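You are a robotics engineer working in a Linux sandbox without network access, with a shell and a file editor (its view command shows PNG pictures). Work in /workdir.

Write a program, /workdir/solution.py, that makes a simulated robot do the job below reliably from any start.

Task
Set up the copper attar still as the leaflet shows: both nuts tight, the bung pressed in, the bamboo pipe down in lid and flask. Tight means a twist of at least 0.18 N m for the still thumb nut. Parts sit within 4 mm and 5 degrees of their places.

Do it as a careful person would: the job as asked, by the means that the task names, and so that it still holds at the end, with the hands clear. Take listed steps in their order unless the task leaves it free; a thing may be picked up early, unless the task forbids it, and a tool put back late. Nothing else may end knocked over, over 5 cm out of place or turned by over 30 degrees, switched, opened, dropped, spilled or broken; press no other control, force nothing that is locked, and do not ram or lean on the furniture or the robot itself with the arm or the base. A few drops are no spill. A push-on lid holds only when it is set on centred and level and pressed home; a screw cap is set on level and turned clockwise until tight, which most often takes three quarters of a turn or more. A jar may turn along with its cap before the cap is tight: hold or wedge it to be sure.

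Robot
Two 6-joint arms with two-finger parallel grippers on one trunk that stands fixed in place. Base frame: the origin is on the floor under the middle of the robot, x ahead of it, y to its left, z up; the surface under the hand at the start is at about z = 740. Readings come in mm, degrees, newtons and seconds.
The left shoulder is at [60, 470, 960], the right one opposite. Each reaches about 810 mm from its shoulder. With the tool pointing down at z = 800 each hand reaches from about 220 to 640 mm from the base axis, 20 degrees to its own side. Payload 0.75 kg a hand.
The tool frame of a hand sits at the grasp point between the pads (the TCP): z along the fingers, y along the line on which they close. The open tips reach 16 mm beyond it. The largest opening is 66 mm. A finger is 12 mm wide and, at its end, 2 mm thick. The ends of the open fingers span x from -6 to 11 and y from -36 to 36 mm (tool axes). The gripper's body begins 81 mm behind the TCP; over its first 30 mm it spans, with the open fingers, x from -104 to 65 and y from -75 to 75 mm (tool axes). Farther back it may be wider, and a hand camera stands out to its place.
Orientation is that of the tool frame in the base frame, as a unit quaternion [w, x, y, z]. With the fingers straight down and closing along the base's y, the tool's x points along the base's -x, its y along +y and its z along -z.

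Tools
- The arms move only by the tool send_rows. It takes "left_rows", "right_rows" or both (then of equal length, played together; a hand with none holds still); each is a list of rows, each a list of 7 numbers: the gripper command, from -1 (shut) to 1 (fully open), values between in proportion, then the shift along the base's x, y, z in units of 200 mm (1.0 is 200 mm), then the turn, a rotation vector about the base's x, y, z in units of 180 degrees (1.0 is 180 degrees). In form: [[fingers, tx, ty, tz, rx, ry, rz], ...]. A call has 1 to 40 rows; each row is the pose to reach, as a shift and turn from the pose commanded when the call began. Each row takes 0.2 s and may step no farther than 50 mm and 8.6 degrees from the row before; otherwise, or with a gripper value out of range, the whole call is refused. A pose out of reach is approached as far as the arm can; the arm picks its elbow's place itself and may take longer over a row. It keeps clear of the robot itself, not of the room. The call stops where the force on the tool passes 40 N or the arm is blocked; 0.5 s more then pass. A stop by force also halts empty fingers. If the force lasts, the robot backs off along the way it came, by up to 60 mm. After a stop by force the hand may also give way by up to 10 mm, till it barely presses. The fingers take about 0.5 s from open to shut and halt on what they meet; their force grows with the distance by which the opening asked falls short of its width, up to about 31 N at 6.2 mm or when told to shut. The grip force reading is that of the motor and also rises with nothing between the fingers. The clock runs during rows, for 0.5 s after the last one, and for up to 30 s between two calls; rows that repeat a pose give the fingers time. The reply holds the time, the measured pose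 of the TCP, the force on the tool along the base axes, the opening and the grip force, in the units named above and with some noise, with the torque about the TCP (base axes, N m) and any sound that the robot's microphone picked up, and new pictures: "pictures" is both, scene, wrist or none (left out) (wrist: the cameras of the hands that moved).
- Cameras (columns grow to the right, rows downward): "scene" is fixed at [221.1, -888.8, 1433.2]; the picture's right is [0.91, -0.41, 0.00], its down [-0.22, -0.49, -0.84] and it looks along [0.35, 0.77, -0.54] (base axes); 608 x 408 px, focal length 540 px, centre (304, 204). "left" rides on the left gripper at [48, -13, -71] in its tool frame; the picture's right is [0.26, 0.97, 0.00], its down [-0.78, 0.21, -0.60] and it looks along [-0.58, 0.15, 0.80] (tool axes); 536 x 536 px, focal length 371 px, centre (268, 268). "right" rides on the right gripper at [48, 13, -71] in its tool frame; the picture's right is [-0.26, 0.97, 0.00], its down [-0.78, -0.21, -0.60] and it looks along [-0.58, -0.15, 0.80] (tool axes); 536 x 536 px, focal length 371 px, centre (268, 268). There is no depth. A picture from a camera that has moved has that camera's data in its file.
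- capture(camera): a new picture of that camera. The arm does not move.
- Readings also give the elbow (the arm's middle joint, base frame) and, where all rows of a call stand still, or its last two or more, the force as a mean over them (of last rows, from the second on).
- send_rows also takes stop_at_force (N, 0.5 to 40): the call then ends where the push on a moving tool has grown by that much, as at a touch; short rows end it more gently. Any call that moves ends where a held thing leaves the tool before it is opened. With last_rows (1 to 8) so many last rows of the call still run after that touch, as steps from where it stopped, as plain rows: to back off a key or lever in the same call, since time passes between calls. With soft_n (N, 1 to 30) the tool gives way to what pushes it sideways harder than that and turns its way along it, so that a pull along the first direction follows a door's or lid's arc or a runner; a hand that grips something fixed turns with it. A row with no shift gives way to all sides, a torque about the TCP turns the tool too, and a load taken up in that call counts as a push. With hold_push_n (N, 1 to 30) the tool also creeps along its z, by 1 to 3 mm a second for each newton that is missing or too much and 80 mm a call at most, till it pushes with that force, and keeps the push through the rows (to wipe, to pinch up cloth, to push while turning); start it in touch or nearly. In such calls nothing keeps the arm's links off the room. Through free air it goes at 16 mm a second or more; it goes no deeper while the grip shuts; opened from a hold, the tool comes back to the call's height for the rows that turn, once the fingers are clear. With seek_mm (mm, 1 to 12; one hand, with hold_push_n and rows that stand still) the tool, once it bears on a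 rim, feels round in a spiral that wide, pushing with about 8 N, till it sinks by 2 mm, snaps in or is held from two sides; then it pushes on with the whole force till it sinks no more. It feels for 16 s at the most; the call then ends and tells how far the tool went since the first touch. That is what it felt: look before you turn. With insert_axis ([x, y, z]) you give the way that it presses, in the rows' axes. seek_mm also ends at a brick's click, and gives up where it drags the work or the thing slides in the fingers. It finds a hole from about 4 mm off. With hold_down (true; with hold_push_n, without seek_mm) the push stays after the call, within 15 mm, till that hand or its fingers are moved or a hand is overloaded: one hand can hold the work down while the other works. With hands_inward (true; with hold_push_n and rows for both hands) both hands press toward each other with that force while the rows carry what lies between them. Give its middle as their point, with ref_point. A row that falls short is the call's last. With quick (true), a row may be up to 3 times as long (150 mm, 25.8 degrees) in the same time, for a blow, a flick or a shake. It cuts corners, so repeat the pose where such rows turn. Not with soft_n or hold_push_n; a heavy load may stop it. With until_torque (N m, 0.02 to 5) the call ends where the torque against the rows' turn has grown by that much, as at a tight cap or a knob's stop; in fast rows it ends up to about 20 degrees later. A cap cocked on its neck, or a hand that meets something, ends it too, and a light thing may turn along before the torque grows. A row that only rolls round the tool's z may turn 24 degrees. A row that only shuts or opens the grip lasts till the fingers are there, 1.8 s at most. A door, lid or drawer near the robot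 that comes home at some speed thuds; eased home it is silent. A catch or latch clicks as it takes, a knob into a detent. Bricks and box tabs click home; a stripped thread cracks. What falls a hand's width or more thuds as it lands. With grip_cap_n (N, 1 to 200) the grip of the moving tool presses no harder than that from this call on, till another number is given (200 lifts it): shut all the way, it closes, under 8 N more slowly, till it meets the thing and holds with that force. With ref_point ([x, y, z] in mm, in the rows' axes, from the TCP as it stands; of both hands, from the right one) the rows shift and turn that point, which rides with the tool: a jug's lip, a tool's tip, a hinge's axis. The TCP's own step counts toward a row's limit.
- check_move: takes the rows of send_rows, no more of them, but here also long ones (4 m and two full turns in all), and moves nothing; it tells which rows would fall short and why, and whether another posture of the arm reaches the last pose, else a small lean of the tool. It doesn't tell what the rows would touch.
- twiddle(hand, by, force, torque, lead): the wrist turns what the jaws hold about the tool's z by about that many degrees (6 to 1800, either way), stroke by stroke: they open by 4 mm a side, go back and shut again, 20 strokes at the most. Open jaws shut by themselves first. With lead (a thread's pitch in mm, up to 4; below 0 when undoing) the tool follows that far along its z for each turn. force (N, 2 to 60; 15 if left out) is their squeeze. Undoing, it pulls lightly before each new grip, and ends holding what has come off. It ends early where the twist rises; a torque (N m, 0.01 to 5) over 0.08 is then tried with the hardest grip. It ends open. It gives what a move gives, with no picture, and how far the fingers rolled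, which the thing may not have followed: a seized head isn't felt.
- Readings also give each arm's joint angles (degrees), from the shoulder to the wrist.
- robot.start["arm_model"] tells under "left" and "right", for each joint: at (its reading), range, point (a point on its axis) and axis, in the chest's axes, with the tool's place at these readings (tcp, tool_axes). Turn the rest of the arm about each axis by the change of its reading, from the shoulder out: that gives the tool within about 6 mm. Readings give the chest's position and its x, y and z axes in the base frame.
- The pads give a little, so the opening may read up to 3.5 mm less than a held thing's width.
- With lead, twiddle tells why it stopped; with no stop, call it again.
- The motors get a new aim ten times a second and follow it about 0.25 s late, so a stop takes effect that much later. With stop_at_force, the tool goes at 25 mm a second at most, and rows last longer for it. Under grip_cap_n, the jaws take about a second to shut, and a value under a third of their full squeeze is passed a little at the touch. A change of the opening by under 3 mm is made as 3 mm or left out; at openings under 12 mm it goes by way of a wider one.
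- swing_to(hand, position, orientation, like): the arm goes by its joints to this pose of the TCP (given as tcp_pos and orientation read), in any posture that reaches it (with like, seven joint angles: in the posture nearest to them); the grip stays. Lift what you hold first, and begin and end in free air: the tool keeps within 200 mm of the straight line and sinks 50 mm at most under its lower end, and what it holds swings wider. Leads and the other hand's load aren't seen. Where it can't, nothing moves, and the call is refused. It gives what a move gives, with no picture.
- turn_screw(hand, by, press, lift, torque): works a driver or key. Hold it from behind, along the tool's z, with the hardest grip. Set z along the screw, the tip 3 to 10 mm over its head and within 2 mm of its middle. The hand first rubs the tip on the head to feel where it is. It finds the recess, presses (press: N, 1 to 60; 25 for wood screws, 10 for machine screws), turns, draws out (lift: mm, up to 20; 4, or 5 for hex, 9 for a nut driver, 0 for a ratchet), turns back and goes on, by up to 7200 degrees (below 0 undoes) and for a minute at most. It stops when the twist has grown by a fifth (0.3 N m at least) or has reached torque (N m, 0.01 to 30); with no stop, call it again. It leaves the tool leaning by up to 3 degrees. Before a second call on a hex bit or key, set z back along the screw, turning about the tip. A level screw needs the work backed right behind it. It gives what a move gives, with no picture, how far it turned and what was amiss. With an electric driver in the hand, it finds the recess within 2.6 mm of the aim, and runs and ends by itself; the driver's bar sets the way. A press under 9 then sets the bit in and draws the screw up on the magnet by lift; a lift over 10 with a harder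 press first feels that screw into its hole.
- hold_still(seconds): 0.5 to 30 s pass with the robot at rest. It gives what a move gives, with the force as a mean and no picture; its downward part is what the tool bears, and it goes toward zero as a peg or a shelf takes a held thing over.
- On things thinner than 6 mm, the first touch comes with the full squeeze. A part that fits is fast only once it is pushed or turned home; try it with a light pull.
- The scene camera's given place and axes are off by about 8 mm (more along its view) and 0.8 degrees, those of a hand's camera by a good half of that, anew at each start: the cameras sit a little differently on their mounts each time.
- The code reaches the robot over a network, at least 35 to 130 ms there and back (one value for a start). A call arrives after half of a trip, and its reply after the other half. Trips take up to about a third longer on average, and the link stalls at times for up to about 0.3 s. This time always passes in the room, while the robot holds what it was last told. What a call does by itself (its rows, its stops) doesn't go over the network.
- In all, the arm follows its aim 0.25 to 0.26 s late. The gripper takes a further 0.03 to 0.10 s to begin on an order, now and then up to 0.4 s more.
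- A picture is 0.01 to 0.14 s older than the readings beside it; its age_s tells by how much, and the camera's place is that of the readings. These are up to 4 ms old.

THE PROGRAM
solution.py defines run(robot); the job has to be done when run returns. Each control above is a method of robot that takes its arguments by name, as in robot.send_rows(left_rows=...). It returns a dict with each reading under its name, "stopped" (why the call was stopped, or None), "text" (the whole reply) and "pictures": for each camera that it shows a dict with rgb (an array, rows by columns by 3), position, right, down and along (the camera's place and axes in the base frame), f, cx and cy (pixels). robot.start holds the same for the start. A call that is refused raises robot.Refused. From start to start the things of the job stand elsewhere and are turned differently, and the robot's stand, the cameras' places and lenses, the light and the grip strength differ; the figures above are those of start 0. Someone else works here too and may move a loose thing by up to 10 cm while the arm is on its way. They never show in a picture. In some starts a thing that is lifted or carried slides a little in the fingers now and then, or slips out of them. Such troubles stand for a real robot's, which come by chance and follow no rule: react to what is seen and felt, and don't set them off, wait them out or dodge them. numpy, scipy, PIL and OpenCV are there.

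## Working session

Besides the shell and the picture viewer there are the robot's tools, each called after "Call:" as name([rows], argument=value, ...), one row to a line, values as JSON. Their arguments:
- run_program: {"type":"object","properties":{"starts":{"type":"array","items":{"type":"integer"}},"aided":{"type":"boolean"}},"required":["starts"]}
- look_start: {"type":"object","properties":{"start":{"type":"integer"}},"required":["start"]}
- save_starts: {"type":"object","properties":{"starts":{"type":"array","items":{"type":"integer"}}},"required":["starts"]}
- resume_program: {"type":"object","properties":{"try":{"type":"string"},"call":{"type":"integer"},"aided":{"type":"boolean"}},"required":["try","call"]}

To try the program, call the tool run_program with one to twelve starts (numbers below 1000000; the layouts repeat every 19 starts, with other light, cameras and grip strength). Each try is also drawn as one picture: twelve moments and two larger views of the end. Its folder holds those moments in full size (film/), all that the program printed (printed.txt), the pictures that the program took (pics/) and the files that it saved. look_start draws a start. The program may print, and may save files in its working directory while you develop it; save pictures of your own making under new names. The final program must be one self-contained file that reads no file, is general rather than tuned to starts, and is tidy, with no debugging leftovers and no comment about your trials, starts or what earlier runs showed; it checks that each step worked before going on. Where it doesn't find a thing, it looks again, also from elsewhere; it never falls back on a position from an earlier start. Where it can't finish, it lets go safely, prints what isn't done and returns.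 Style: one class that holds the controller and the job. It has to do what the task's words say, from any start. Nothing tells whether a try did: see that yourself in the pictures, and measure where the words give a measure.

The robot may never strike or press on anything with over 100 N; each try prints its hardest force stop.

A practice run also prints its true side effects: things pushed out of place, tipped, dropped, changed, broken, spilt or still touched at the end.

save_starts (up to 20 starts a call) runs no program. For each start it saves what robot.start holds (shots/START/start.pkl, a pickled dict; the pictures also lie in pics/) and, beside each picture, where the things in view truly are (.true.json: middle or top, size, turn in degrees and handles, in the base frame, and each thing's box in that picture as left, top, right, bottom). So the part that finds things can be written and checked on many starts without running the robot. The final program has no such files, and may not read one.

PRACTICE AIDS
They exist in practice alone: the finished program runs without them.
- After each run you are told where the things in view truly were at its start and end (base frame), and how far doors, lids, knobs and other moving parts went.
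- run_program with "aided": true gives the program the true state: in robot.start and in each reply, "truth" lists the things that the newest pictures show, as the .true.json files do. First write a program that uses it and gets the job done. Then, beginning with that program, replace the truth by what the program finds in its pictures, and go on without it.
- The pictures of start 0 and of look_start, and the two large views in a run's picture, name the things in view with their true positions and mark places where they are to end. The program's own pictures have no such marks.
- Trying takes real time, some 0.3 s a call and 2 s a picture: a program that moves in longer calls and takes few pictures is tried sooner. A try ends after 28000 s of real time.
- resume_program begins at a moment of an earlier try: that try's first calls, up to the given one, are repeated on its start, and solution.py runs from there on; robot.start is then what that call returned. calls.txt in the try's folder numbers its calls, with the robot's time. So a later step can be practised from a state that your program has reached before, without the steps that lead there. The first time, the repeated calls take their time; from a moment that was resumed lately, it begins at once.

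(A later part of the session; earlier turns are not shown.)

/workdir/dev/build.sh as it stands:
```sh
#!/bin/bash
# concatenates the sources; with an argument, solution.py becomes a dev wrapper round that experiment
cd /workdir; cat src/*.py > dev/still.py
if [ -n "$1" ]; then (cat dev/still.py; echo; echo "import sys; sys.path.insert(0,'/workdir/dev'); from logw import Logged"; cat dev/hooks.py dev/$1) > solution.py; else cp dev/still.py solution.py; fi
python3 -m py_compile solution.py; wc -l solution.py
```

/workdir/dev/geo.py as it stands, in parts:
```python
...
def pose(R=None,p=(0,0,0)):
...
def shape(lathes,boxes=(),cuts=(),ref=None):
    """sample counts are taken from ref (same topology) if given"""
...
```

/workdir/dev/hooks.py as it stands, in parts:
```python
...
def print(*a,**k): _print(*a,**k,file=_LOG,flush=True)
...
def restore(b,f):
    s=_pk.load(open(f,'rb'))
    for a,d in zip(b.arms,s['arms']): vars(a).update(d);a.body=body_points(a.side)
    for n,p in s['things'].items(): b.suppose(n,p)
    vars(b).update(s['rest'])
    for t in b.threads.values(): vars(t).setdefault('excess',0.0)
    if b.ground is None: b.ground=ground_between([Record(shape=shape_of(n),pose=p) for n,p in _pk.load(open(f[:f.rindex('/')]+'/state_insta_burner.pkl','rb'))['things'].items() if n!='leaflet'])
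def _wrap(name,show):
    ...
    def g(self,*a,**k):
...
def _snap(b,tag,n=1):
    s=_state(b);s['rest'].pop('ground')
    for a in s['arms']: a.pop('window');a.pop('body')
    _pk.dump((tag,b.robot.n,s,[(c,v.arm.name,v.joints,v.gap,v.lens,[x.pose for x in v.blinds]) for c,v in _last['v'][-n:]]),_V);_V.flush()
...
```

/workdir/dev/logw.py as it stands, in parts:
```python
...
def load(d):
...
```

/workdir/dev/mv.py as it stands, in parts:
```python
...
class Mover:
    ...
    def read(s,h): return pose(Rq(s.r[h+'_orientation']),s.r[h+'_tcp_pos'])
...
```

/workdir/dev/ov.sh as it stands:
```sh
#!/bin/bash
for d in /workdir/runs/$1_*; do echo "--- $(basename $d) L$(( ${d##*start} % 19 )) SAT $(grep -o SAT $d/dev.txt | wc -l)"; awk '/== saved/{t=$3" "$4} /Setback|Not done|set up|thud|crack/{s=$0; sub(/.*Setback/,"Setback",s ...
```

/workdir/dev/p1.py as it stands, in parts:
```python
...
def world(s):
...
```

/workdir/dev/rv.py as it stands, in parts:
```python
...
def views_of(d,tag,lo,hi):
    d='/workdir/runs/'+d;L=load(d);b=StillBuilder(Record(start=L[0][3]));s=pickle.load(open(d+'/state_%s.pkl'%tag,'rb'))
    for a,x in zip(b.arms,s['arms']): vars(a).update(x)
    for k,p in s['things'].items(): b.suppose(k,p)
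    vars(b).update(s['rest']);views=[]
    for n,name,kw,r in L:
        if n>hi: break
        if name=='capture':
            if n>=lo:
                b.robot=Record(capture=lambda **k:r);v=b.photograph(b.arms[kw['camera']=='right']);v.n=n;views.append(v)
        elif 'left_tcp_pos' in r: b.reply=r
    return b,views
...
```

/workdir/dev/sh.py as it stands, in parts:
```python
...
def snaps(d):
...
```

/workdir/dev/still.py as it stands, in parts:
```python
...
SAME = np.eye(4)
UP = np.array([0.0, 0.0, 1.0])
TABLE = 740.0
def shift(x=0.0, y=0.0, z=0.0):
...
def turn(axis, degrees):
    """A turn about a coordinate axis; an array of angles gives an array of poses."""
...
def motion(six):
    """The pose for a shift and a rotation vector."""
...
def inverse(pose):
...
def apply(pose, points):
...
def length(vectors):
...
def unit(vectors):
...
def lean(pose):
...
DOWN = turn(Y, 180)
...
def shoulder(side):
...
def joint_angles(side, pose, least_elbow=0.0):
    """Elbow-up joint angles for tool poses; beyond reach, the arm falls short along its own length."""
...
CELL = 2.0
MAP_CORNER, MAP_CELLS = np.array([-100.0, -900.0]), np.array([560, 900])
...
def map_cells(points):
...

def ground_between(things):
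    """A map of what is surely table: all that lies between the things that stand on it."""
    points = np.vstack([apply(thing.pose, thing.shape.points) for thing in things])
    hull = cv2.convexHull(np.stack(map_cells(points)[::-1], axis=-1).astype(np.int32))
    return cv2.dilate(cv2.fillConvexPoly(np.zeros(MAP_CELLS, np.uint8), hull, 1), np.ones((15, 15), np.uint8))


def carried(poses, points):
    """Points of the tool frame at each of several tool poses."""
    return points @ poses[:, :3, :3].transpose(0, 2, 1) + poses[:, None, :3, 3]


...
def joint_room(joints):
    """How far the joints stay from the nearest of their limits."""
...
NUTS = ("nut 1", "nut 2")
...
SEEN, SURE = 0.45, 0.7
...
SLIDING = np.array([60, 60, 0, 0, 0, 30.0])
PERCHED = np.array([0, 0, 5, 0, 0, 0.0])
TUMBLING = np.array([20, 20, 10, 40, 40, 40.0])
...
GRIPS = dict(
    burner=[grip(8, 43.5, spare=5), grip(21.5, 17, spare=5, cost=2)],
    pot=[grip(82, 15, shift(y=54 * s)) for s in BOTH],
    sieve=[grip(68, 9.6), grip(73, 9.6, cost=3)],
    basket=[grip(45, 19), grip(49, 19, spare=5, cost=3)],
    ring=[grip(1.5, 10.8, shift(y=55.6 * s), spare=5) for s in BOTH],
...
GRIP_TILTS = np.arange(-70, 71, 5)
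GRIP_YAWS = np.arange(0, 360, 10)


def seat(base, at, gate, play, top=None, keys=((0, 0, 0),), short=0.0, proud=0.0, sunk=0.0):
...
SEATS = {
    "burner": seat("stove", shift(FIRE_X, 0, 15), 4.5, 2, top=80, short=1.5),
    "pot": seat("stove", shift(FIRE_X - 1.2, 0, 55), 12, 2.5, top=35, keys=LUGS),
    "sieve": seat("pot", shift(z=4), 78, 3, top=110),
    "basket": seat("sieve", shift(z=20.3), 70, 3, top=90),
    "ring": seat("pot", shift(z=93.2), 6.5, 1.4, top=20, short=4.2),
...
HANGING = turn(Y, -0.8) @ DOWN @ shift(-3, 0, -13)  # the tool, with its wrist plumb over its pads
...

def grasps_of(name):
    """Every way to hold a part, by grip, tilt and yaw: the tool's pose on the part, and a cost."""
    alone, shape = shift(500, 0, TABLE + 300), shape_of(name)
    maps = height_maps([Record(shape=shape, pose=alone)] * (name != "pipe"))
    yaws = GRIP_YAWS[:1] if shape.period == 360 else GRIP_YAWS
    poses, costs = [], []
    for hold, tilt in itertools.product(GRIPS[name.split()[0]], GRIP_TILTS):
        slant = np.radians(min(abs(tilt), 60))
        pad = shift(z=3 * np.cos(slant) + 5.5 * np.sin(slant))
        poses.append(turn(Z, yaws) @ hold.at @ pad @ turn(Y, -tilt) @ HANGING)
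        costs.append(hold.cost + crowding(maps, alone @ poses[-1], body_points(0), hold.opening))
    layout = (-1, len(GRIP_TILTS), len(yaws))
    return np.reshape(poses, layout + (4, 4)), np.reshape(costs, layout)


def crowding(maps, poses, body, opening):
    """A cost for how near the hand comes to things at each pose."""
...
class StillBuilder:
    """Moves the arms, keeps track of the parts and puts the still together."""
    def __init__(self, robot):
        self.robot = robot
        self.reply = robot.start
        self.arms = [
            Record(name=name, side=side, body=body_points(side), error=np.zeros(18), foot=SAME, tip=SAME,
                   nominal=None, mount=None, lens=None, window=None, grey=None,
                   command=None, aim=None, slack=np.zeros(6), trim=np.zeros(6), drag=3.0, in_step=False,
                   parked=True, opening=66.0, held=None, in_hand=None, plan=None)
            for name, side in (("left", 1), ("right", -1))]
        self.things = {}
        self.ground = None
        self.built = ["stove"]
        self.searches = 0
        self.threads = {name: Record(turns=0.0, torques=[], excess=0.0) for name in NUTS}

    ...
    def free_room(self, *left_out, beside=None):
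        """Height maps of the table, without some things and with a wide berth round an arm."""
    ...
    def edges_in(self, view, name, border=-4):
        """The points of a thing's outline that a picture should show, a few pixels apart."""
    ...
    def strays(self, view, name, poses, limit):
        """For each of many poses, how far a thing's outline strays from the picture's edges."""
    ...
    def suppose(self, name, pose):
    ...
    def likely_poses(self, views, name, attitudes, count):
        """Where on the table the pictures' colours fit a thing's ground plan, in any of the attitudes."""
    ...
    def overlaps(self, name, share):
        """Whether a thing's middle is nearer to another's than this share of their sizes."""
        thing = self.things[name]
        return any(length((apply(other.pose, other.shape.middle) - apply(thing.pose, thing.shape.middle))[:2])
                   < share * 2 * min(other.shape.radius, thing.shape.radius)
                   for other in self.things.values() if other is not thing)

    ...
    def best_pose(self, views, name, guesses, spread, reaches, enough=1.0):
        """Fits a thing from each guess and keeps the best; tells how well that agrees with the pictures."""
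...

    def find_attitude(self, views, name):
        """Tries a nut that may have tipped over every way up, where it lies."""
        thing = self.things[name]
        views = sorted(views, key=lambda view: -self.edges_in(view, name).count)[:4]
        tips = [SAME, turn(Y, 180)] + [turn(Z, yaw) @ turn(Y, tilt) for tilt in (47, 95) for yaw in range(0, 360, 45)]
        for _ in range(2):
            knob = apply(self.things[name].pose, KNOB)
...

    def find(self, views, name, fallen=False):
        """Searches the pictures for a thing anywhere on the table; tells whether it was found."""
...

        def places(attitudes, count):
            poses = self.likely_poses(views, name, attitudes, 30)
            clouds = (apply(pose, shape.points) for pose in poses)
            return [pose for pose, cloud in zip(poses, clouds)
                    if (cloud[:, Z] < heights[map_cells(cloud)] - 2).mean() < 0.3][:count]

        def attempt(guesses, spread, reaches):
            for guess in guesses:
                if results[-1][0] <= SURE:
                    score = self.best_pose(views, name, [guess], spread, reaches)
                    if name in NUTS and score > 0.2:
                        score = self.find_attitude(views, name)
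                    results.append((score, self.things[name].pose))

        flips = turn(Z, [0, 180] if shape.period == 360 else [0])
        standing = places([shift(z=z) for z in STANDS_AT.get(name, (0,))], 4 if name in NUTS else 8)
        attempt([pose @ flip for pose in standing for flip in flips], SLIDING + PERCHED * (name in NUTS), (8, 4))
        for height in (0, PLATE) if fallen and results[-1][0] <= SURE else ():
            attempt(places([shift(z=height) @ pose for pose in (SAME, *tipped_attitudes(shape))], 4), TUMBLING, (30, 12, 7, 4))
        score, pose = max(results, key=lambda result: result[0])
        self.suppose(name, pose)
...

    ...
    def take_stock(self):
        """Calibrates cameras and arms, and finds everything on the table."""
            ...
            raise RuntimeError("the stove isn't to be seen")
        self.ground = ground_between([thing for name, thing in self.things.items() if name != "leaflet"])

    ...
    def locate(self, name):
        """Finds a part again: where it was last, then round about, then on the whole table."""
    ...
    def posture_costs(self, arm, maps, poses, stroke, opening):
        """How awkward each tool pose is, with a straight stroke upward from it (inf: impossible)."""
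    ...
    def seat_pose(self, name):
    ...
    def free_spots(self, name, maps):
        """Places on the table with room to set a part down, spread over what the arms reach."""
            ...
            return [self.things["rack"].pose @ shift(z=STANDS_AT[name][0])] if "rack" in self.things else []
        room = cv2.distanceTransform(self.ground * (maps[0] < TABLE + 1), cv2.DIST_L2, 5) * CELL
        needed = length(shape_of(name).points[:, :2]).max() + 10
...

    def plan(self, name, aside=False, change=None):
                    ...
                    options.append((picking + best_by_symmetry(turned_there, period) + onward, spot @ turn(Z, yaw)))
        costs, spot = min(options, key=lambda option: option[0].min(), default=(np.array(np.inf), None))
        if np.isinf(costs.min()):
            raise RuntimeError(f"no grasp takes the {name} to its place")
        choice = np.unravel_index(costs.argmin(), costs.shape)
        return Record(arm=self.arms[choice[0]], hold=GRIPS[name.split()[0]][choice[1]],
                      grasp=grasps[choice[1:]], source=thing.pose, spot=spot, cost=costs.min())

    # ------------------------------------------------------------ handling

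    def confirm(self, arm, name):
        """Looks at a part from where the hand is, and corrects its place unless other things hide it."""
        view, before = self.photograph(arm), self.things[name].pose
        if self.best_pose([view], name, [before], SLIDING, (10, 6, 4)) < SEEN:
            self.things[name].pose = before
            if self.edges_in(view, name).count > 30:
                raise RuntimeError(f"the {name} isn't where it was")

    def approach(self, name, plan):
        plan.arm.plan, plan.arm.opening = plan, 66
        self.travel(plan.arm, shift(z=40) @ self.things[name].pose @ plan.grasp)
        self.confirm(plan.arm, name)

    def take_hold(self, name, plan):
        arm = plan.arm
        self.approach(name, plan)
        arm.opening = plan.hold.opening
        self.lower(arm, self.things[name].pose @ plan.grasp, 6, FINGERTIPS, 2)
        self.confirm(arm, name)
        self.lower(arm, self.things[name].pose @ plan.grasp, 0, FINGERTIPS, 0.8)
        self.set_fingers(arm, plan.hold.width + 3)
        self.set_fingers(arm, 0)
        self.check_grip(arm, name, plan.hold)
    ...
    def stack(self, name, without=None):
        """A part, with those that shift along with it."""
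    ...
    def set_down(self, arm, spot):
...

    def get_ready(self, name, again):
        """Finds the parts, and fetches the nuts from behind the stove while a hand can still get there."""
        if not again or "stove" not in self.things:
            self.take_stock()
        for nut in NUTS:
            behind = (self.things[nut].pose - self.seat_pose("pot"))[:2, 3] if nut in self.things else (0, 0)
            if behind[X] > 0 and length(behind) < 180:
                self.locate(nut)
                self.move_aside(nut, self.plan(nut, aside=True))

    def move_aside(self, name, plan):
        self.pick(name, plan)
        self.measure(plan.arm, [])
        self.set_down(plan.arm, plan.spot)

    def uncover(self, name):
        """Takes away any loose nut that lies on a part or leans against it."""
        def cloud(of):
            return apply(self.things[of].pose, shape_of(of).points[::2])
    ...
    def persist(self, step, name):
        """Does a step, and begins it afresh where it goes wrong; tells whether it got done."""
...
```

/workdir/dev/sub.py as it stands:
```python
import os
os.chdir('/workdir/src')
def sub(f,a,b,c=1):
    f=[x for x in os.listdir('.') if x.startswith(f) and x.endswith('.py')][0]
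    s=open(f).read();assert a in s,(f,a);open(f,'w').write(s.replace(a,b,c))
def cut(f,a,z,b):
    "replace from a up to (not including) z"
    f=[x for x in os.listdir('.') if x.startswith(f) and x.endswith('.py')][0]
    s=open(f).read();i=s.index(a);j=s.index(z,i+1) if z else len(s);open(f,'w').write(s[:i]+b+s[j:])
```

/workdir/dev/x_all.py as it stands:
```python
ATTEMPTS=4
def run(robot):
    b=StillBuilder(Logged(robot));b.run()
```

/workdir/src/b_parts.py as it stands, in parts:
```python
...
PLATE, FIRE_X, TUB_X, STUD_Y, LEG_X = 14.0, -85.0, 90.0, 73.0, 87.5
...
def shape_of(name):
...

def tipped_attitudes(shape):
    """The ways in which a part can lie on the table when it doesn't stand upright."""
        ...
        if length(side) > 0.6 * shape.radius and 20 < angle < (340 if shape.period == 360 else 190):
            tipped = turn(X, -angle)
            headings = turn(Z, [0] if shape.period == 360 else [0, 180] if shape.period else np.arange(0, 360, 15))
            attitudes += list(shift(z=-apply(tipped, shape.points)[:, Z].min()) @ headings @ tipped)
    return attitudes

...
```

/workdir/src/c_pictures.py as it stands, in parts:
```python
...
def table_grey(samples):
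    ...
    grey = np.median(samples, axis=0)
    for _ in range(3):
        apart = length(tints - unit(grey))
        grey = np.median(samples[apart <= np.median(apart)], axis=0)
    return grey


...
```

View /workdir/v/m.png

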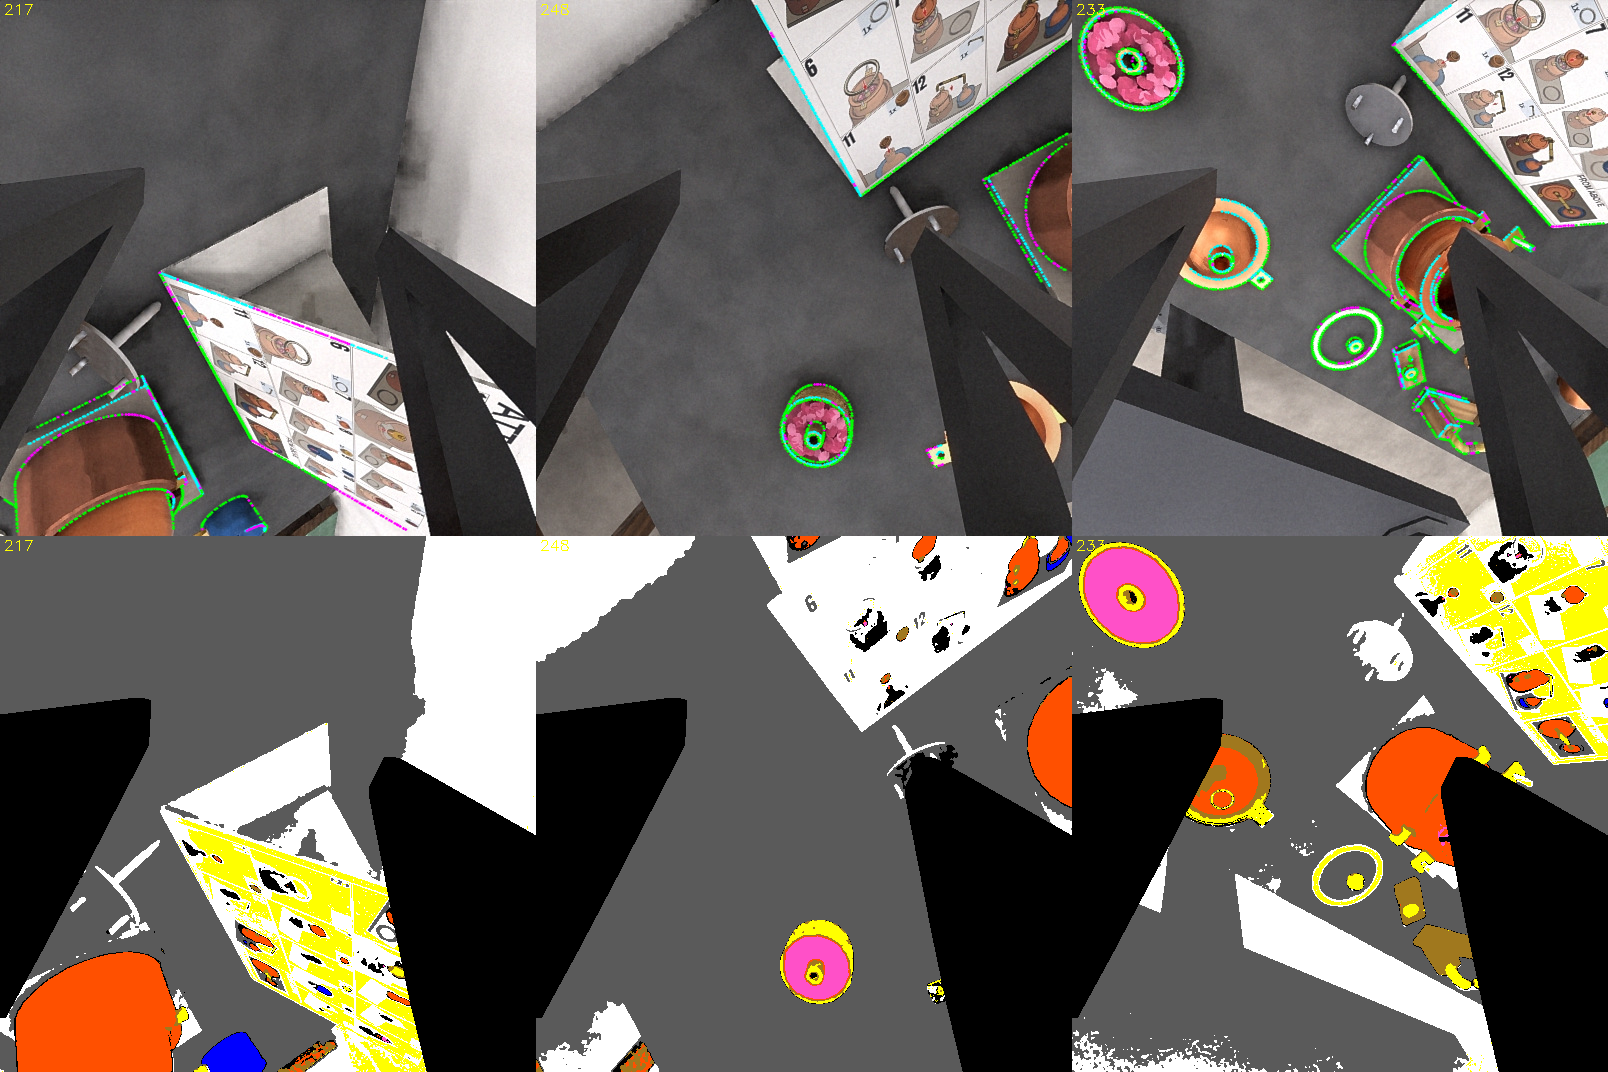

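```bash
cd /workdir/dev; bash ov.sh 047 | grep -v "set up" | head -60; SC=1 C=3 python3 sh.py 050_start65 70 82 84; bash tq.sh 050 | cut -c1-250 | head -60
```

```text
--- 047_start0 L0 SAT 0
clamp_lid call: Setback: the nut 2 isn't in the fingers.
clamp_lid call: Setback: the nut 2 isn't in the fingers.
--- 047_start1 L1 SAT 0
insta_pot call: Setback: the left arm stopped: stopped in row 8 (left hand): the held thing left the tool; the commanded pose is now the measured 
insta_ring call: Setback: the left arm stopped: stopped in row 5 (left hand): the held thing left the tool; the commanded pose is now the measured 
--- 047_start10 L10 SAT 0
insta_burner call: Setback: no grasp takes the burner to its place.
insta_burner call: Setback: no grasp takes the burner to its place.
insta_burner call: Setback: no grasp takes the burner to its place.
insta_burner call: Setback: no grasp takes the burner to its place.
insta_burner call: Not done: install burner, install pot, install sieve, install basket, install ring, install lid, install nut 1, install nut 2, cla
--- 047_start11 L11 SAT 0
insta_sieve call: Setback: the left arm stopped: stopped in row 7 (left hand): the held thing left the tool; the commanded pose is now the measured 
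centr_pot call: Setback: the left arm stopped: stopped in row 2 (left hand): the force on the tool passed its limit at 40 N (the readings are from
--- 047_start13 L13 SAT 0
get_r_parts call: Setback: the nut 2 isn't where it was.
get_r_parts call: Setback: the nut 2 isn't where it was.
get_r_parts call: Setback: the nut 2 isn't where it was.
get_r_parts call: Setback: the nut 2 isn't where it was.
get_r_parts call: Not done: get ready parts, install burner, install pot, install sieve, install basket, install ring, install lid, install nut 1, i
--- 047_start15 L15 SAT 0
insta_tub call: Setback: the tub isn't where it was.
--- 047_start24 L5 SAT 0
--- 047_start3 L3 SAT 0
insta_lid call: Setback: the lid isn't where it was.
clamp_lid call: Setback: the left arm stopped: stopped in row 3 (left hand): the force on the tool passed its limit at 152 N (the readings are fro
--- 047_start31 L12 SAT 0
insta_basket call: Setback: the left arm stopped: stopped in row 10 (left hand): the held thing left the tool; the commanded pose is now the measured
insta_nut 2: Setback: the right arm stopped: stopped in row 8 (right hand): the held thing left the tool; the commanded pose is now the measure
--- 047_start37 L18 SAT 0
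insta_nut 1: SOUND#411 thud, thud
insta_nut 1: Setback: the nut 1 isn't where it was.
insta_nut 1: Setback: the nut 1 isn't where it was.
insta_nut 1: Setback: the nut 1 isn't where it was.
insta_nut 1: SOUND#594 thud
insta_nut 1: Setback: the nut 1 isn't where it was.
insta_nut 1: Not done: install nut 1, install nut 2, clamp lid, centre pot, install tub, install flask, install bung, press home bung, line up 
--- 047_start4 L4 SAT 0
insta_burner call: Setback: the burner isn't where it was.
insta_ring call: Setback: the left arm stopped: stopped in row 6 (left hand): the held thing left the tool; the commanded pose is now the measured 
--- 047_start8 L8 SAT 0
insta_ring call: SOUND#344 thud, thud
insta_nut 1: Setback: the nut 1 isn't where it was.
insta_nut 1: Setback: the nut 1 isn't where it was.
insta_nut 1: Setback: the nut 1 isn't where it was.
insta_nut 1: Setback: the left arm stopped: stopped in row 10 (left hand): the held thing left the tool; the commanded pose is now the measured
insta_nut 1: Not done: install nut 1, install nut 2, clamp lid, centre pot, install tub, install flask, install bung, press home bung, line up 
57: [x620 b0.12] 6.31:11,16 6.35:21 6.46:3,3,14 6.61:30 [x477 b0.12] 5.97:3,3,16 6.01:15 6.06:23 6.10:19 6.14:23
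65: 
67: 
69: [x544 b0.14] 6.19:10,14 6.24:25 6.28:28 [x398 b0.13] 5.99:7,6,19 6.03:17 6.07:25 6.11:18 6.15:20 6.19:21
71: [x577 b0.12] 6.17:2,6,17 6.21:17 6.25:24 6.29:23 [x437 b0.13] 6.03:6,5,15 6.07:17 6.15:6,18 6.19:32
72: 
75: SETBACK [x676 b0.10] 5.61:0,12 5.94:-1,12 6.11:9,25 6.19:-6,27 6.24:15 6.28:18 6.44:10,11 6.53:12,4 6.61:8,12 6.69:6,34 SETBACK 6.82:-12,32 6.90:-6,20 6.99:3,18 7.07:6,28 7.11:18 7.15:19 7.19:27 7.24:17 7.28:21 [x538 b0.12] 5.67:10,9,7 6.00:5,4,1
86: SETBACK [x613 b0.09] 3.79:-10 6.04:7,16 6.08:28 6.13:21 SETBACK [x472 b0.12] 5.97:8,8,15 6.01:16 6.06:32
94: [x677 b0.11] 6.17:13,8 6.21:24 6.25:22 6.29:21 [x536 b0.13] 5.94:7,10,15 6.03:12,25 6.07:33
```

View /workdir/v/m.png

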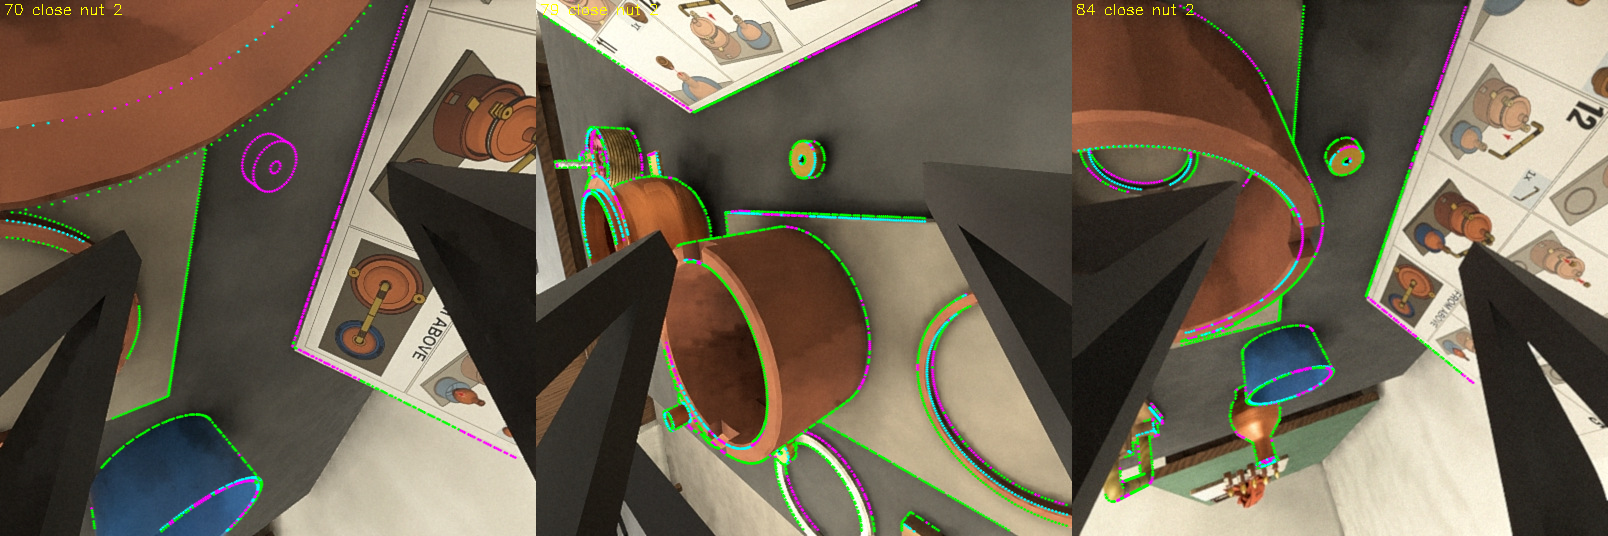

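```bash
cd /workdir/dev; cat > /tmp/a.py <<'E'
import sys; sys.path.insert(0,'/workdir/dev')
from sh import *
S=snaps('050_start65');b,v=S[105]
st=pickle.load(open('/workdir/shots/0/start.pkl','rb'))
print([(j['range']) for j in st['arm_model']['left']['joints']] if 'joints' in st['arm_model']['left'] else st['arm_model']['left'])
name='nut 2';maps=b.free_room(name);G,own=grasps_of(name);P=b.things[name].pose@G
for arm in b.arms:
    print(arm.name,arm.error[:6].round(1),arm.error[6:12].round(1),length((b.things[name].pose[:3,3]-apply(arm.foot,shoulder(arm.side)))[:2]))
    q=joint_angles(arm.side,inverse(arm.foot)@P@inverse(arm.tip))-arm.error[:6];room=joint_room(q)
    for k,h in enumerate(GRIPS['nut']):
        c=crowding(maps,P[k].reshape(-1,4,4),arm.body,h.opening).reshape(P.shape[1:3])+own[k]
        r=np.where(np.isfinite(c),room[k],-99);i=np.unravel_index(r.argmax(),r.shape)
        print('  grip',k,'room %.1f'%r[i],'tilt',GRIP_TILTS[i[0]],'crowd',c[i],q[k][i].round(1))
E
python3 /tmp/a.py
```

```text
{'at': [50.09, 7.67, 0.0, 72.54, -0.02, 101.07, 49.84], 'range': [[-175.0, 175.0], [-104.0, 70.0], [0.0, 0.0], [2.0, 178.0], [-175.0, 175.0], [-105.0, 126.0], [-175.0, 175.0]], 'point': [[60.0, 470.0, -48.1], [60.0, 470.0, 0.0], [60.0, 470.0, 0.0], [123.5, 394.0, 289.4], [250.0, 242.9, 323.4], [313.2, 167.3, 340.4], [311.7, 169.1, 235.7]], 'axis': [[0.0, 0.0, -1.0], [0.7671, 0.6416, 0.0], [0.0, 0.0, 0.0], [0.7671, 0.6416, 0.0], [-0.6322, 0.7559, -0.1701], [0.767, 0.6416, 0.0003], [0.014, -0.0173, 0.9998]], 'slides': [False, False, False, False, False, False, False], 'tcp': [310.5, 170.7, 140.7], 'tool_axes': [[-0.9999, 0.0035, 0.0133], [0.0037, 0.9998, 0.0172], [-0.0133, 0.0173, -0.9998]]}
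left [ 0.5 -0.4  0.2 -1.3  1.6  0.6] [ 0.2  1.8  0.7 -0.1  0.3  0. ] 735.1952736830326
  grip 0 room -15.9 tilt -50 crowd 7.0 [-46.2  83.5  11.1  32.7 123.1  42.4]
  grip 1 room -15.9 tilt -50 crowd 21.4 [-46.7  83.4  11.1  37.5 118.9  52.8]
  grip 2 room -15.9 tilt -50 crowd 168.0 [-45.9  83.5  11.1  35.3 121.7  56.6]
  grip 3 room -15.9 tilt -50 crowd 119.1 [-47.4  83.6  11.1  39.8 117.2  65.2]
  grip 4 room -15.9 tilt -30 crowd 50.0 [ -30.7   80.6   11.1  -26.7   78.9 -108.5]
  grip 5 room -15.9 tilt -25 crowd 66.0 [ -31.3   80.1   11.1  -23.2   81.5 -121.3]
  grip 6 room -15.9 tilt -25 crowd 127.0 [ -31.1   80.1   11.1  -23.6   82.4 -121.6]
right [-0.2 -0.2  0.1  1.2  1.2  1.8] [-0.2 -1.8  0.   0.   0.  -0. ] 751.7910860949095
  grip 0 room -15.8 tilt -50 crowd 7.0 [28.5 84.7 11.2 47.5 71.2 95.9]
  grip 1 room -15.8 tilt -50 crowd 21.4 [ 28.6  84.6  11.2  46.3  65.  104.5]
  grip 2 room -15.8 tilt -50 crowd 168.0 [ 27.9  84.6  11.2  47.7  69.2 108.1]
  grip 3 room -15.8 tilt -50 crowd 119.1 [ 28.7  84.8  11.2  46.   61.8 116.3]
  grip 4 room -15.8 tilt -30 crowd 50.0 [ 43.8  80.3  11.2 -17.8 111.6 -42. ]
  grip 5 room -15.8 tilt -25 crowd 66.0 [ 43.   79.9  11.2 -14.3 109.6 -53. ]
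  grip 6 room -15.8 tilt -25 crowd 127.0 [ 42.9  79.9  11.2 -13.7 110.3 -53.4]
```

```bash
cd /workdir/dev; rm -rf /workdir/bak; mkdir -p /workdir/bak; cp -r ../src /workdir/bak/src_050; python3 - <<'E'
from sub import *
sub('b_','''def tipped_attitudes(shape):''','''def resting(shape, attitude):
    """The pose in which a part with this attitude touches a level surface, with its middle over the origin."""
    return shift(*-apply(attitude, shape.middle)[:2], -apply(attitude, shape.points)[:, Z].min()) @ attitude


def tipped_attitudes(shape):''')
sub('b_','''            tipped = turn(X, -angle)
''','')
sub('b_','list(shift(z=-apply(tipped, shape.points)[:, Z].min()) @ headings @ tipped)','list(headings @ resting(shape, turn(X, -angle)))')
cut('d_','def ground_between','def carried','''def distance_from(things):
    """A map of how far each spot is from what is surely table: all that lies between the things on it."""
    points = np.vstack([apply(thing.pose, thing.shape.points) for thing in things])
    hull = cv2.convexHull(np.stack(map_cells(points)[::-1], axis=-1).astype(np.int32))
    return CELL * cv2.distanceTransform(cv2.fillConvexPoly(np.ones(MAP_CELLS, np.uint8), hull, 0), cv2.DIST_L2, 5)


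''')
sub('f_','self.ground = None','self.outlying = np.zeros(MAP_CELLS)')
sub('g_','self.ground = ground_between(','self.outlying = distance_from(')
sub('h_','cv2.distanceTransform(self.ground * (maps[0] < TABLE + 1), cv2.DIST_L2, 5) * CELL','CELL * cv2.distanceTransform(np.uint8((self.outlying < 16) & (maps[0] < TABLE + 1)), cv2.DIST_L2, 5)')
sub('g_','''            poses = self.likely_poses(views, name, attitudes, 30)
            clouds = (apply(pose, shape.points) for pose in poses)
            return [pose for pose, cloud in zip(poses, clouds)
                    if (cloud[:, Z] < heights[map_cells(cloud)] - 2).mean() < 0.3][:count]
''','''            poses = self.likely_poses(views, name, attitudes, 200)
            clouds = (apply(pose, shape.points) for pose in poses)
            return [pose for pose, cloud in zip(poses, clouds) if self.outlying[map_cells(cloud)].min() < 80
                    and (cloud[:, Z] < heights[map_cells(cloud)] - 2).mean() < 0.3][:count]
''')
E
sed -i "s/s\['rest'\].pop('ground')/s['rest'].pop('outlying');s['rest'].pop('ground',0)/; s/if b.ground is None: b.ground=ground_between/if not b.outlying.any(): b.outlying=distance_from/" hooks.py; sed -i 's/b.ground=ground_between/b.outlying=distance_from/' *.py
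python3 - <<'E'
s=open('rv.py').read()
s=s.replace("views=[]\n","views=[]\n    if not b.outlying.any(): b.outlying=distance_from([Record(shape=shape_of(n),pose=p) for n,p in pickle.load(open(d+'/state_insta_burner.pkl','rb'))['things'].items() if n!='leaflet'])\n",1)
open('rv.py','w').write(s)
E
bash build.sh x_all.py; cat > /tmp/a.py <<'E'
import sys; sys.path.insert(0,'/workdir/dev')
from rv import *
b,views=views_of('050_start67','insta_sieve',212,330)
print([v.n for v in views])
sh=shape_of('sieve')
bp=StillBuilder.best_pose
def w(s,v,n,g,*a,**k):
    r=bp(s,v,n,g,*a,**k);p=s.things[n].pose;print('   ',apply(g[0],sh.middle).round(),g[0][:3,2].round(1),'->',apply(p,sh.middle).round(),p[:3,2].round(1),'%.2f'%r);return r
StillBuilder.best_pose=w
for vs in (views[2:5],views[5:25],views[27:]):
  t=time.time();print(len(vs),b.find(vs,'sieve',True),time.time()-t)
E
python3 /tmp/a.py
```

```text
2044 solution.py
[215, 217, 219, 221, 225, 229, 231, 233, 236, 238, 240, 242, 244, 246, 248, 253, 255, 257, 260, 262, 264, 266, 268, 270, 272, 276, 278, 282, 284, 286, 289, 291, 293, 295, 297, 299, 301, 306, 308, 310, 313, 315, 317, 319, 321, 323, 325]
    [384.  16. 786.] [0. 0. 1.] -> [382.  12. 786.] [0. 0. 1.] 0.22
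    [388.  12. 786.] [0. 0. 1.] -> [387.   3. 786.] [0. 0. 1.] 0.43
    [384. -12. 786.] [0. 0. 1.] -> [384.  -6. 786.] [0. 0. 1.] 0.38
    [384.  -8. 786.] [0. 0. 1.] -> [384.  -5. 786.] [0. 0. 1.] 0.40
    [ 360. -136.  786.] [0. 0. 1.] -> [ 360. -136.  786.] [0. 0. 1.] 0.00
    [ 364. -132.  786.] [0. 0. 1.] -> [ 364. -132.  786.] [0. 0. 1.] 0.09
    [ 364. -128.  786.] [0. 0. 1.] -> [ 364. -128.  786.] [0. 0. 1.] 0.00
    [ 428. -164.  786.] [0. 0. 1.] -> [ 424. -163.  786.] [0. 0. 1.] 0.17
    [ 380. -100.  764.] [-0.2 -0.8 -0.5] -> [370. -78. 763.] [ 0.1 -0.9  0.4] 0.71
3 True 0.5882048606872559
    [ 536. -136.  786.] [0. 0. 1.] -> [ 535. -135.  786.] [0. 0. 1.] 0.17
    [616. 212. 786.] [0. 0. 1.] -> [618. 211. 786.] [0. 0. 1.] 0.14
    [ 492. -180.  786.] [0. 0. 1.] -> [ 494. -178.  786.] [0. 0. 1.] 0.20
    [496. -88. 786.] [0. 0. 1.] -> [497. -87. 786.] [0. 0. 1.] 0.14
    [ 580. -168.  786.] [0. 0. 1.] -> [ 584. -171.  786.] [0. 0. 1.] 0.20
    [ 216. -264.  786.] [0. 0. 1.] -> [ 212. -264.  786.] [0. 0. 1.] 0.09
    [216. 268. 786.] [0. 0. 1.] -> [211. 266. 786.] [0. 0. 1.] 0.12
    [ 216. -224.  786.] [0. 0. 1.] -> [ 214. -221.  786.] [0. 0. 1.] 0.10
    [ 536. -136.  786.] [0. 0. 1.] -> [ 536. -135.  789.] [-0.1 -0.   1. ] 0.21
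    [ 480. -168.  764.] [ 0.   0.9 -0.5] -> [ 503. -164.  741.] [ 0.1  1.  -0.1] 0.23
    [ 540. -716.  764.] [ 0.   0.9 -0.5] -> [ 540. -727.  768.] [ 0.   0.7 -0.8] 0.37
    [ 568. -716.  764.] [ 0.8  0.2 -0.5] -> [ 566. -713.  764.] [ 0.8  0.2 -0.5] 0.02
    [ 532. -132.  800.] [0. 0. 1.] -> [ 535. -135.  790.] [-0.1  0.   1. ] 0.22
    [ 500. -164.  778.] [ 0.   0.9 -0.5] -> [ 500. -160.  755.] [ 0.   0.9 -0.5] 0.23
    [ 668. -704.  778.] [ 0.   0.9 -0.5] -> [ 680. -716.  783.] [-0.   0.7 -0.7] 0.20
    [ 564. -712.  778.] [ 0.8  0.4 -0.5] -> [ 562. -717.  776.] [ 0.6  0.6 -0.6] 0.05
20 False 3.8336246013641357
    [ 536. -136.  786.] [0. 0. 1.] -> [ 534. -134.  786.] [0. 0. 1.] 0.19
    [496. -88. 786.] [0. 0. 1.] -> [497. -89. 786.] [0. 0. 1.] 0.17
    [616. 220. 786.] [0. 0. 1.] -> [618. 218. 786.] [0. 0. 1.] 0.13
    [ 580. -176.  786.] [0. 0. 1.] -> [ 583. -176.  786.] [0. 0. 1.] 0.23
    [216. -60. 786.] [0. 0. 1.] -> [214. -60. 786.] [0. 0. 1.] 0.08
    [ 216. -308.  786.] [0. 0. 1.] -> [ 215. -307.  786.] [0. 0. 1.] 0.06
    [ 492. -180.  786.] [0. 0. 1.] -> [ 494. -177.  786.] [0. 0. 1.] 0.24
    [212.   0. 786.] [0. 0. 1.] -> [208.   1. 786.] [0. 0. 1.] 0.08
    [ 536. -136.  786.] [0. 0. 1.] -> [ 541. -137.  790.] [-0.1 -0.   1. ] 0.21
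    [ 424. -100.  764.] [-0.9  0.  -0.5] -> [ 428. -110.  758.] [-0.9 -0.  -0.5] 0.26
    [308. 172. 764.] [ 0.9 -0.  -0.5] -> [312. 162. 773.] [ 0.9 -0.  -0.5] 0.20
    [496. -88. 786.] [0. 0. 1.] -> [500. -87. 786.] [-0.1  0.1  1. ] 0.20
    [ 540. -148.  800.] [0. 0. 1.] -> [ 539. -138.  791.] [-0.1 -0.   1. ] 0.22
    [316. -48. 778.] [ 0.9 -0.  -0.5] -> [315. -50. 776.] [ 0.9 -0.  -0.5] 0.25
    [608. 220. 800.] [0. 0. 1.] -> [626. 215. 806.] [ 0.  -0.1  1. ] 0.21
    [452.  16. 778.] [ 0.2  0.8 -0.5] -> [442.  15. 785.] [ 0.5  0.6 -0.7] 0.19
20 False 4.073480844497681
```

```bash
cd /workdir/dev; python3 - <<'E'
from sub import *
sub('g_','''    def find_attitude(self, views, name):''','''    def best_views(self, views, name):
        return sorted(views, key=lambda view: -self.edges_in(view, name).count)[:4]

    def lying_poses(self, views, name, near):
        """The two likeliest ways in which a part lies close to a pose, going by the pictures' edges."""
        self.suppose(name, near)
        shape, views, found = shape_of(name), self.best_views(views, name), []
        place = shift(*apply(near, shape.middle)[:2], apply(near, shape.points)[:, Z].min())
        shifts = np.array([shift(x, y) for x, y in itertools.product(np.linspace(-0.7, 0.7, 17) * shape.radius, repeat=2)])
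        for yaw, attitude in itertools.product(range(0, shape.period or 1, 10), (SAME, *tipped_attitudes(shape))):
            self.suppose(name, place @ turn(Z, yaw) @ attitude)
            poses = shifts @ self.things[name].pose
            costs = sum((self.strays(view, name, poses, shape.radius / 10) for view in views), np.zeros(len(poses)))
            found.append((costs.min() - np.median(costs), poses[costs.argmin()]))
        return [pose for _, pose in sorted(found, key=lambda pair: pair[0])[:2]]

    def find_attitude(self, views, name):''')
sub('g_','''        thing = self.things[name]
        views = sorted(views, key=lambda view: -self.edges_in(view, name).count)[:4]
''','''        thing, views = self.things[name], self.best_views(views, name)
''')
cut('g_','        def attempt(guesses','        flips =','''        def attempt(guesses, spread, reaches):
            for guess in guesses:
                score = self.best_pose(views, name, [guess], spread, reaches)
                if name in NUTS and score > 0.2:
                    score = self.find_attitude(views, name)
                results.append((score, self.things[name].pose))
                if score > SURE:
                    return True
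            return False

''')
cut('g_','        attempt([pose @ flip','        score, pose = max(results','''        upright = [pose @ flip for pose in standing for flip in flips]
        if not attempt(upright, SLIDING + PERCHED * (name in NUTS), (8, 4)) and fallen:
            spots = standing[:3]
            for height in (0, PLATE):
                spots += places([shift(z=height) @ pose for pose in (SAME, *tipped_attitudes(shape))], 4)
            attempt((pose for spot in spots for pose in (spot, *self.lying_poses(views, name, spot))), TUMBLING, (10, 7, 4))
''')
E
bash build.sh x_all.py; python3 /tmp/a.py | awk '$NF>0.33'
```

```text
2064 solution.py
[215, 217, 219, 221, 225, 229, 231, 233, 236, 238, 240, 242, 244, 246, 248, 253, 255, 257, 260, 262, 264, 266, 268, 270, 272, 276, 278, 282, 284, 286, 289, 291, 293, 295, 297, 299, 301, 306, 308, 310, 313, 315, 317, 319, 321, 323, 325]
    [388.  12. 786.] [0. 0. 1.] -> [387.   3. 786.] [0. 0. 1.] 0.43
    [384. -12. 786.] [0. 0. 1.] -> [384.  -6. 786.] [0. 0. 1.] 0.38
    [384.  -8. 786.] [0. 0. 1.] -> [384.  -5. 786.] [0. 0. 1.] 0.40
    [384.  16. 786.] [0. 0. 1.] -> [376.  18. 790.] [-0.3  0.2  0.9] 0.53
    [384.  -3. 786.] [0. 0. 1.] -> [390.   6. 794.] [0. 0. 1.] 0.45
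    [388.  12. 786.] [0. 0. 1.] -> [388.   4. 787.] [0.3 0.1 0.9] 0.56
    [388.   2. 786.] [0. 0. 1.] -> [387.   8. 787.] [-0.1  0.1  1. ] 0.45
    [417. -26. 764.] [ 0.2  0.8 -0.5] -> [415. -36. 771.] [ 0.2  0.9 -0.2] 0.38
    [384. -12. 786.] [0. 0. 1.] -> [389.   6. 791.] [0.1 0.2 1. ] 0.75
3 True 1.373500108718872
    [ 565. -117.  764.] [ 0.9 -0.  -0.5] -> [ 592. -113.  749.] [ 1.   0.3 -0.1] 0.36
    [635. 217. 764.] [ 0.9 -0.  -0.5] -> [635. 216. 764.] [ 0.9 -0.1 -0.5] 0.82
20 True 4.127865791320801
    [635. 215. 764.] [ 0.9 -0.  -0.5] -> [634. 217. 766.] [ 0.9 -0.1 -0.5] 0.80
20 True 5.261725425720215
```

```bash
cd /workdir/dev; python3 - <<'E'
from sub import *
sub('e_','''def grasps_of(name):''','''def grips_of(name):
    return GRIPS[name.split()[0]]


def grasps_of(name):''')
sub('e_','itertools.product(GRIPS[name.split()[0]], GRIP_TILTS)','itertools.product(grips_of(name), GRIP_TILTS)')
sub('h_','GRIPS[name.split()[0]]','grips_of(name)',9)
sub('h_','''        if np.isinf(costs.min()):
            raise RuntimeError(f"no grasp takes the {name} to its place")
        choice = np.unravel_index(costs.argmin(), costs.shape)
        return Record(arm=self.arms[choice[0]], hold=grips_of(name)[choice[1]],
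                      grasp=grasps[choice[1:]], source=thing.pose, spot=spot, cost=costs.min())
''','''        choice = np.unravel_index(costs.argmin(), costs.shape)
        plans = [Record(arm=self.arms[choice[0]], hold=grips_of(name)[choice[1]],
                        grasp=grasps[choice[1:]], source=thing.pose, spot=spot, cost=costs.min())]
        if lean(thing.pose) > 30 and costs.min() > RIGHTING_COST:
            plans += self.righting_plans(name, maps)
        best = min(plans, key=lambda plan: plan.cost)
        if np.isinf(best.cost):
            raise RuntimeError(f"no grasp takes the {name} to its place")
        return best

    def righting_plans(self, name, maps):
        """Grasps on a part that has fallen over, each with the spot where it sets the part down most nearly upright."""
        thing, with_it, plans = self.things[name], self.free_room(), []
        back = unit(np.cross(thing.pose[:3, Z], UP)) * lean(thing.pose)
        attitudes = np.array([resting(thing.shape, motion(np.r_[0, 0, 0, share * back]) @ thing.pose)
                              for share in np.linspace(0, 1, 9)])
        attitudes = (turn(Z, np.arange(0, 360, 20))[:, None] @ attitudes).reshape(-1, 4, 4)
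        spots = np.reshape([spot @ attitudes for spot in self.free_spots(name, maps)], (-1, 4, 4))
        yaws = turn(Z, [0] if thing.shape.period else [90, 270])[:, None]
        for arm, hold in itertools.product(self.arms, grips_of(name)[:2] if len(spots) else ()):
            grasps = (yaws @ hold.at @ shift(z=2.5) @ turn(Y, np.arange(0, 360, 10)) @ HANGING).reshape(-1, 4, 4)
            picking = hold.cost + self.posture_costs(arm, with_it, thing.pose @ grasps, 40, hold.opening)
            for grasp, cost in zip(grasps[picking < np.inf], picking[picking < np.inf]):
                there = self.posture_costs(arm, maps, spots @ grasp, 40, hold.opening) + 0.6 * lean(spots)
                plans.append(Record(arm=arm, hold=hold, grasp=grasp, source=thing.pose, spot=spots[there.argmin()],
                                    cost=RIGHTING_COST + cost + there.min()))
        return plans
''')
sub('h_','default=(np.array(np.inf), None))','default=(picking + np.inf, None))')
sub('e_','GRIP_YAWS = np.arange(0, 360, 10)\n','GRIP_YAWS = np.arange(0, 360, 10)\nRIGHTING_COST = 20\n')
sub('i_','''        self.set_down(plan.arm, plan.spot)
''','''        self.set_down(plan.arm, plan.spot)
        if lean(plan.spot) > 5:
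            self.things[name].pose = shift(*apply(plan.spot, shape_of(name).middle)[:2], TABLE)
            self.locate(name)
''')
sub('i_','''            for _ in range(3):
                if plan.spot is not None:
                    self.move_aside(name, plan)
                    plan = self.plan(name)
''','''            for _ in range(4):
                if plan.spot is not None:
                    self.move_aside(name, plan)
                    plan = self.plan(name)
''')
cut('i_','    def get_ready','    def move_aside','''    def get_ready(self, name, again):
        """Finds the parts, and sees to it that the pot won't cut off the way to a nut."""
        self.take_stock()
        for nut in NUTS:
            behind = (self.things[nut].pose - self.seat_pose("pot"))[:2, 3] if nut in self.things else (0, 0)
            if behind[X] > 0 and length(behind) < 180:
                self.persist(self.fetch, nut)

    def fetch(self, name, again):
        self.locate(name)
        self.move_aside(name, self.plan(name, aside=True))

''')
E
bash build.sh x_all.py; cat > e11.py <<'E'
"righting plans for fallen parts"
from p1 import *
for s in eval(sys.argv[1]):
    b=world(s)
    for n in SEATS:
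        if n in b.things and n.split()[0] in sys.argv[2:] and n!='nut 2':
            home=b.things[n].pose;A=tipped_attitudes(shape_of(n));A=A[::6] if len(A)>20 else A
            for a in A:
                b.suppose(n,shift(*home[:2,3],740)@a);t=time.time()
                try: p=b.plan(n);r='%s %.0f w%.0f th%.0f pick%.0f %s'%(p.arm.name[0],p.cost,p.hold.width,lean(p.grasp@DOWN),lean(b.things[n].pose@p.grasp@DOWN),'direct' if p.spot is None else 'lean%.0f tool%.0f'%(lean(p.spot),lean(p.spot@p.grasp@DOWN)))
                except RuntimeError: r='NONE'
                print(s,n,'%.0f'%lean(a),a[:2,2].round(1),r,'%.0fs'%(time.time()-t),flush=True)
        b.suppose(n,b.seat_pose(n));b.built.append(n)
E
python3 e11.py "[10]" burner sieve basket > /tmp/o1 & python3 e11.py "[0]" nut flask bung lid >/tmp/o2; wait; cat /tmp/o1 /tmp/o2
```

```text
2096 solution.py
10 burner 138 [0.  0.7] l 57 w44 th91 pick47 lean34 tool56 2s
10 burner 138 [-0.7  0. ] l 68 w44 th111 pick27 lean52 tool59 1s
10 burner 138 [-0.  -0.7] l 73 w44 th119 pick18 lean69 tool50 1s
10 burner 138 [ 0.7 -0. ] l 81 w44 th131 pick7 lean86 tool45 1s
10 burner 88 [0. 1.] l 28 w44 th46 pick43 lean0 tool46 5s
10 burner 88 [-1.  0.] l 31 w44 th34 pick55 lean0 tool34 4s
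10 burner 88 [-0. -1.] l 40 w44 th59 pick29 lean11 tool48 4s
10 burner 88 [ 1. -0.] l 46 w44 th81 pick8 lean22 tool59 1s
10 sieve 119 [0.  0.9] NONE 2s
10 sieve 119 [-0.9  0. ] l 49 w10 th59 pick60 lean0 tool59 2s
10 sieve 119 [-0.  -0.9] NONE 1s
10 sieve 119 [ 0.9 -0. ] NONE 1s
10 basket 149 [0.  0.5] NONE 1s
10 basket 149 [-0.5  0. ] NONE 1s
10 basket 149 [-0.  -0.5] NONE 1s
10 basket 149 [ 0.5 -0. ] NONE 1s
10 basket 90 [0. 1.] l 20 w19 th36 pick54 direct 3s
10 basket 90 [-1.  0.] l 21 w19 th36 pick55 direct 3s
10 basket 90 [-0. -1.] l 21 w19 th36 pick54 direct 3s
10 basket 90 [ 1. -0.] l 28 w19 th56 pick34 lean0 tool56 2s
0 lid 146 [0.  0.6] NONE 0s
0 lid 146 [-0.  -0.6] NONE 0s
0 nut 1 180 [ 0. -0.] r 98 w26 th159 pick21 lean112 tool47 3s
0 nut 1 180 [ 0. -0.] r 95 w26 th149 pick31 lean112 tool37 3s
0 nut 1 180 [0. 0.] r 93 w26 th141 pick39 lean90 tool51 4s
0 nut 1 180 [-0.  0.] r 85 w26 th141 pick39 lean90 tool51 3s
0 nut 1 47 [0.  0.7] r 18 w26 th29 pick18 lean0 tool29 14s
0 nut 1 47 [-0.7  0. ] r 18 w26 th31 pick17 lean0 tool31 14s
0 nut 1 47 [-0.  -0.7] r 18 w26 th29 pick18 lean0 tool29 14s
0 nut 1 47 [ 0.7 -0. ] r 18 w26 th29 pick18 lean0 tool29 14s
0 nut 1 90 [0. 1.] l 15 w26 th39 pick51 direct 13s
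0 nut 1 90 [-1.  0.] r 24 w26 th46 pick44 lean0 tool46 16s
0 nut 1 90 [-0. -1.] r 43 w26 th69 pick21 lean23 tool47 16s
0 nut 1 90 [ 1. -0.] r 26 w26 th56 pick34 lean0 tool56 16s
0 flask 108 [0. 1.] NONE 2s
0 flask 108 [-1.  0.] r 15 w30 th49 pick62 direct 2s
0 flask 108 [-0. -1.] NONE 2s
0 flask 108 [ 1. -0.] NONE 0s
0 bung 180 [ 0. -0.] r 108 w34 th179 pick1 lean135 tool44 1s
0 bung 180 [ 0. -0.] r 124 w34 th161 pick19 lean157 tool42 1s
0 bung 180 [0. 0.] r 86 w34 th141 pick39 lean90 tool51 1s
0 bung 180 [-0.  0.] r 85 w34 th141 pick39 lean90 tool51 1s
0 bung 63 [0.  0.9] r 7 w34 th34 pick28 direct 0s
0 bung 63 [-0.9  0. ] r 7 w34 th31 pick33 direct 0s
0 bung 63 [-0.  -0.9] r 11 w34 th59 pick9 direct 2s
0 bung 63 [ 0.9 -0. ] r 10 w34 th49 pick28 direct 2s
```

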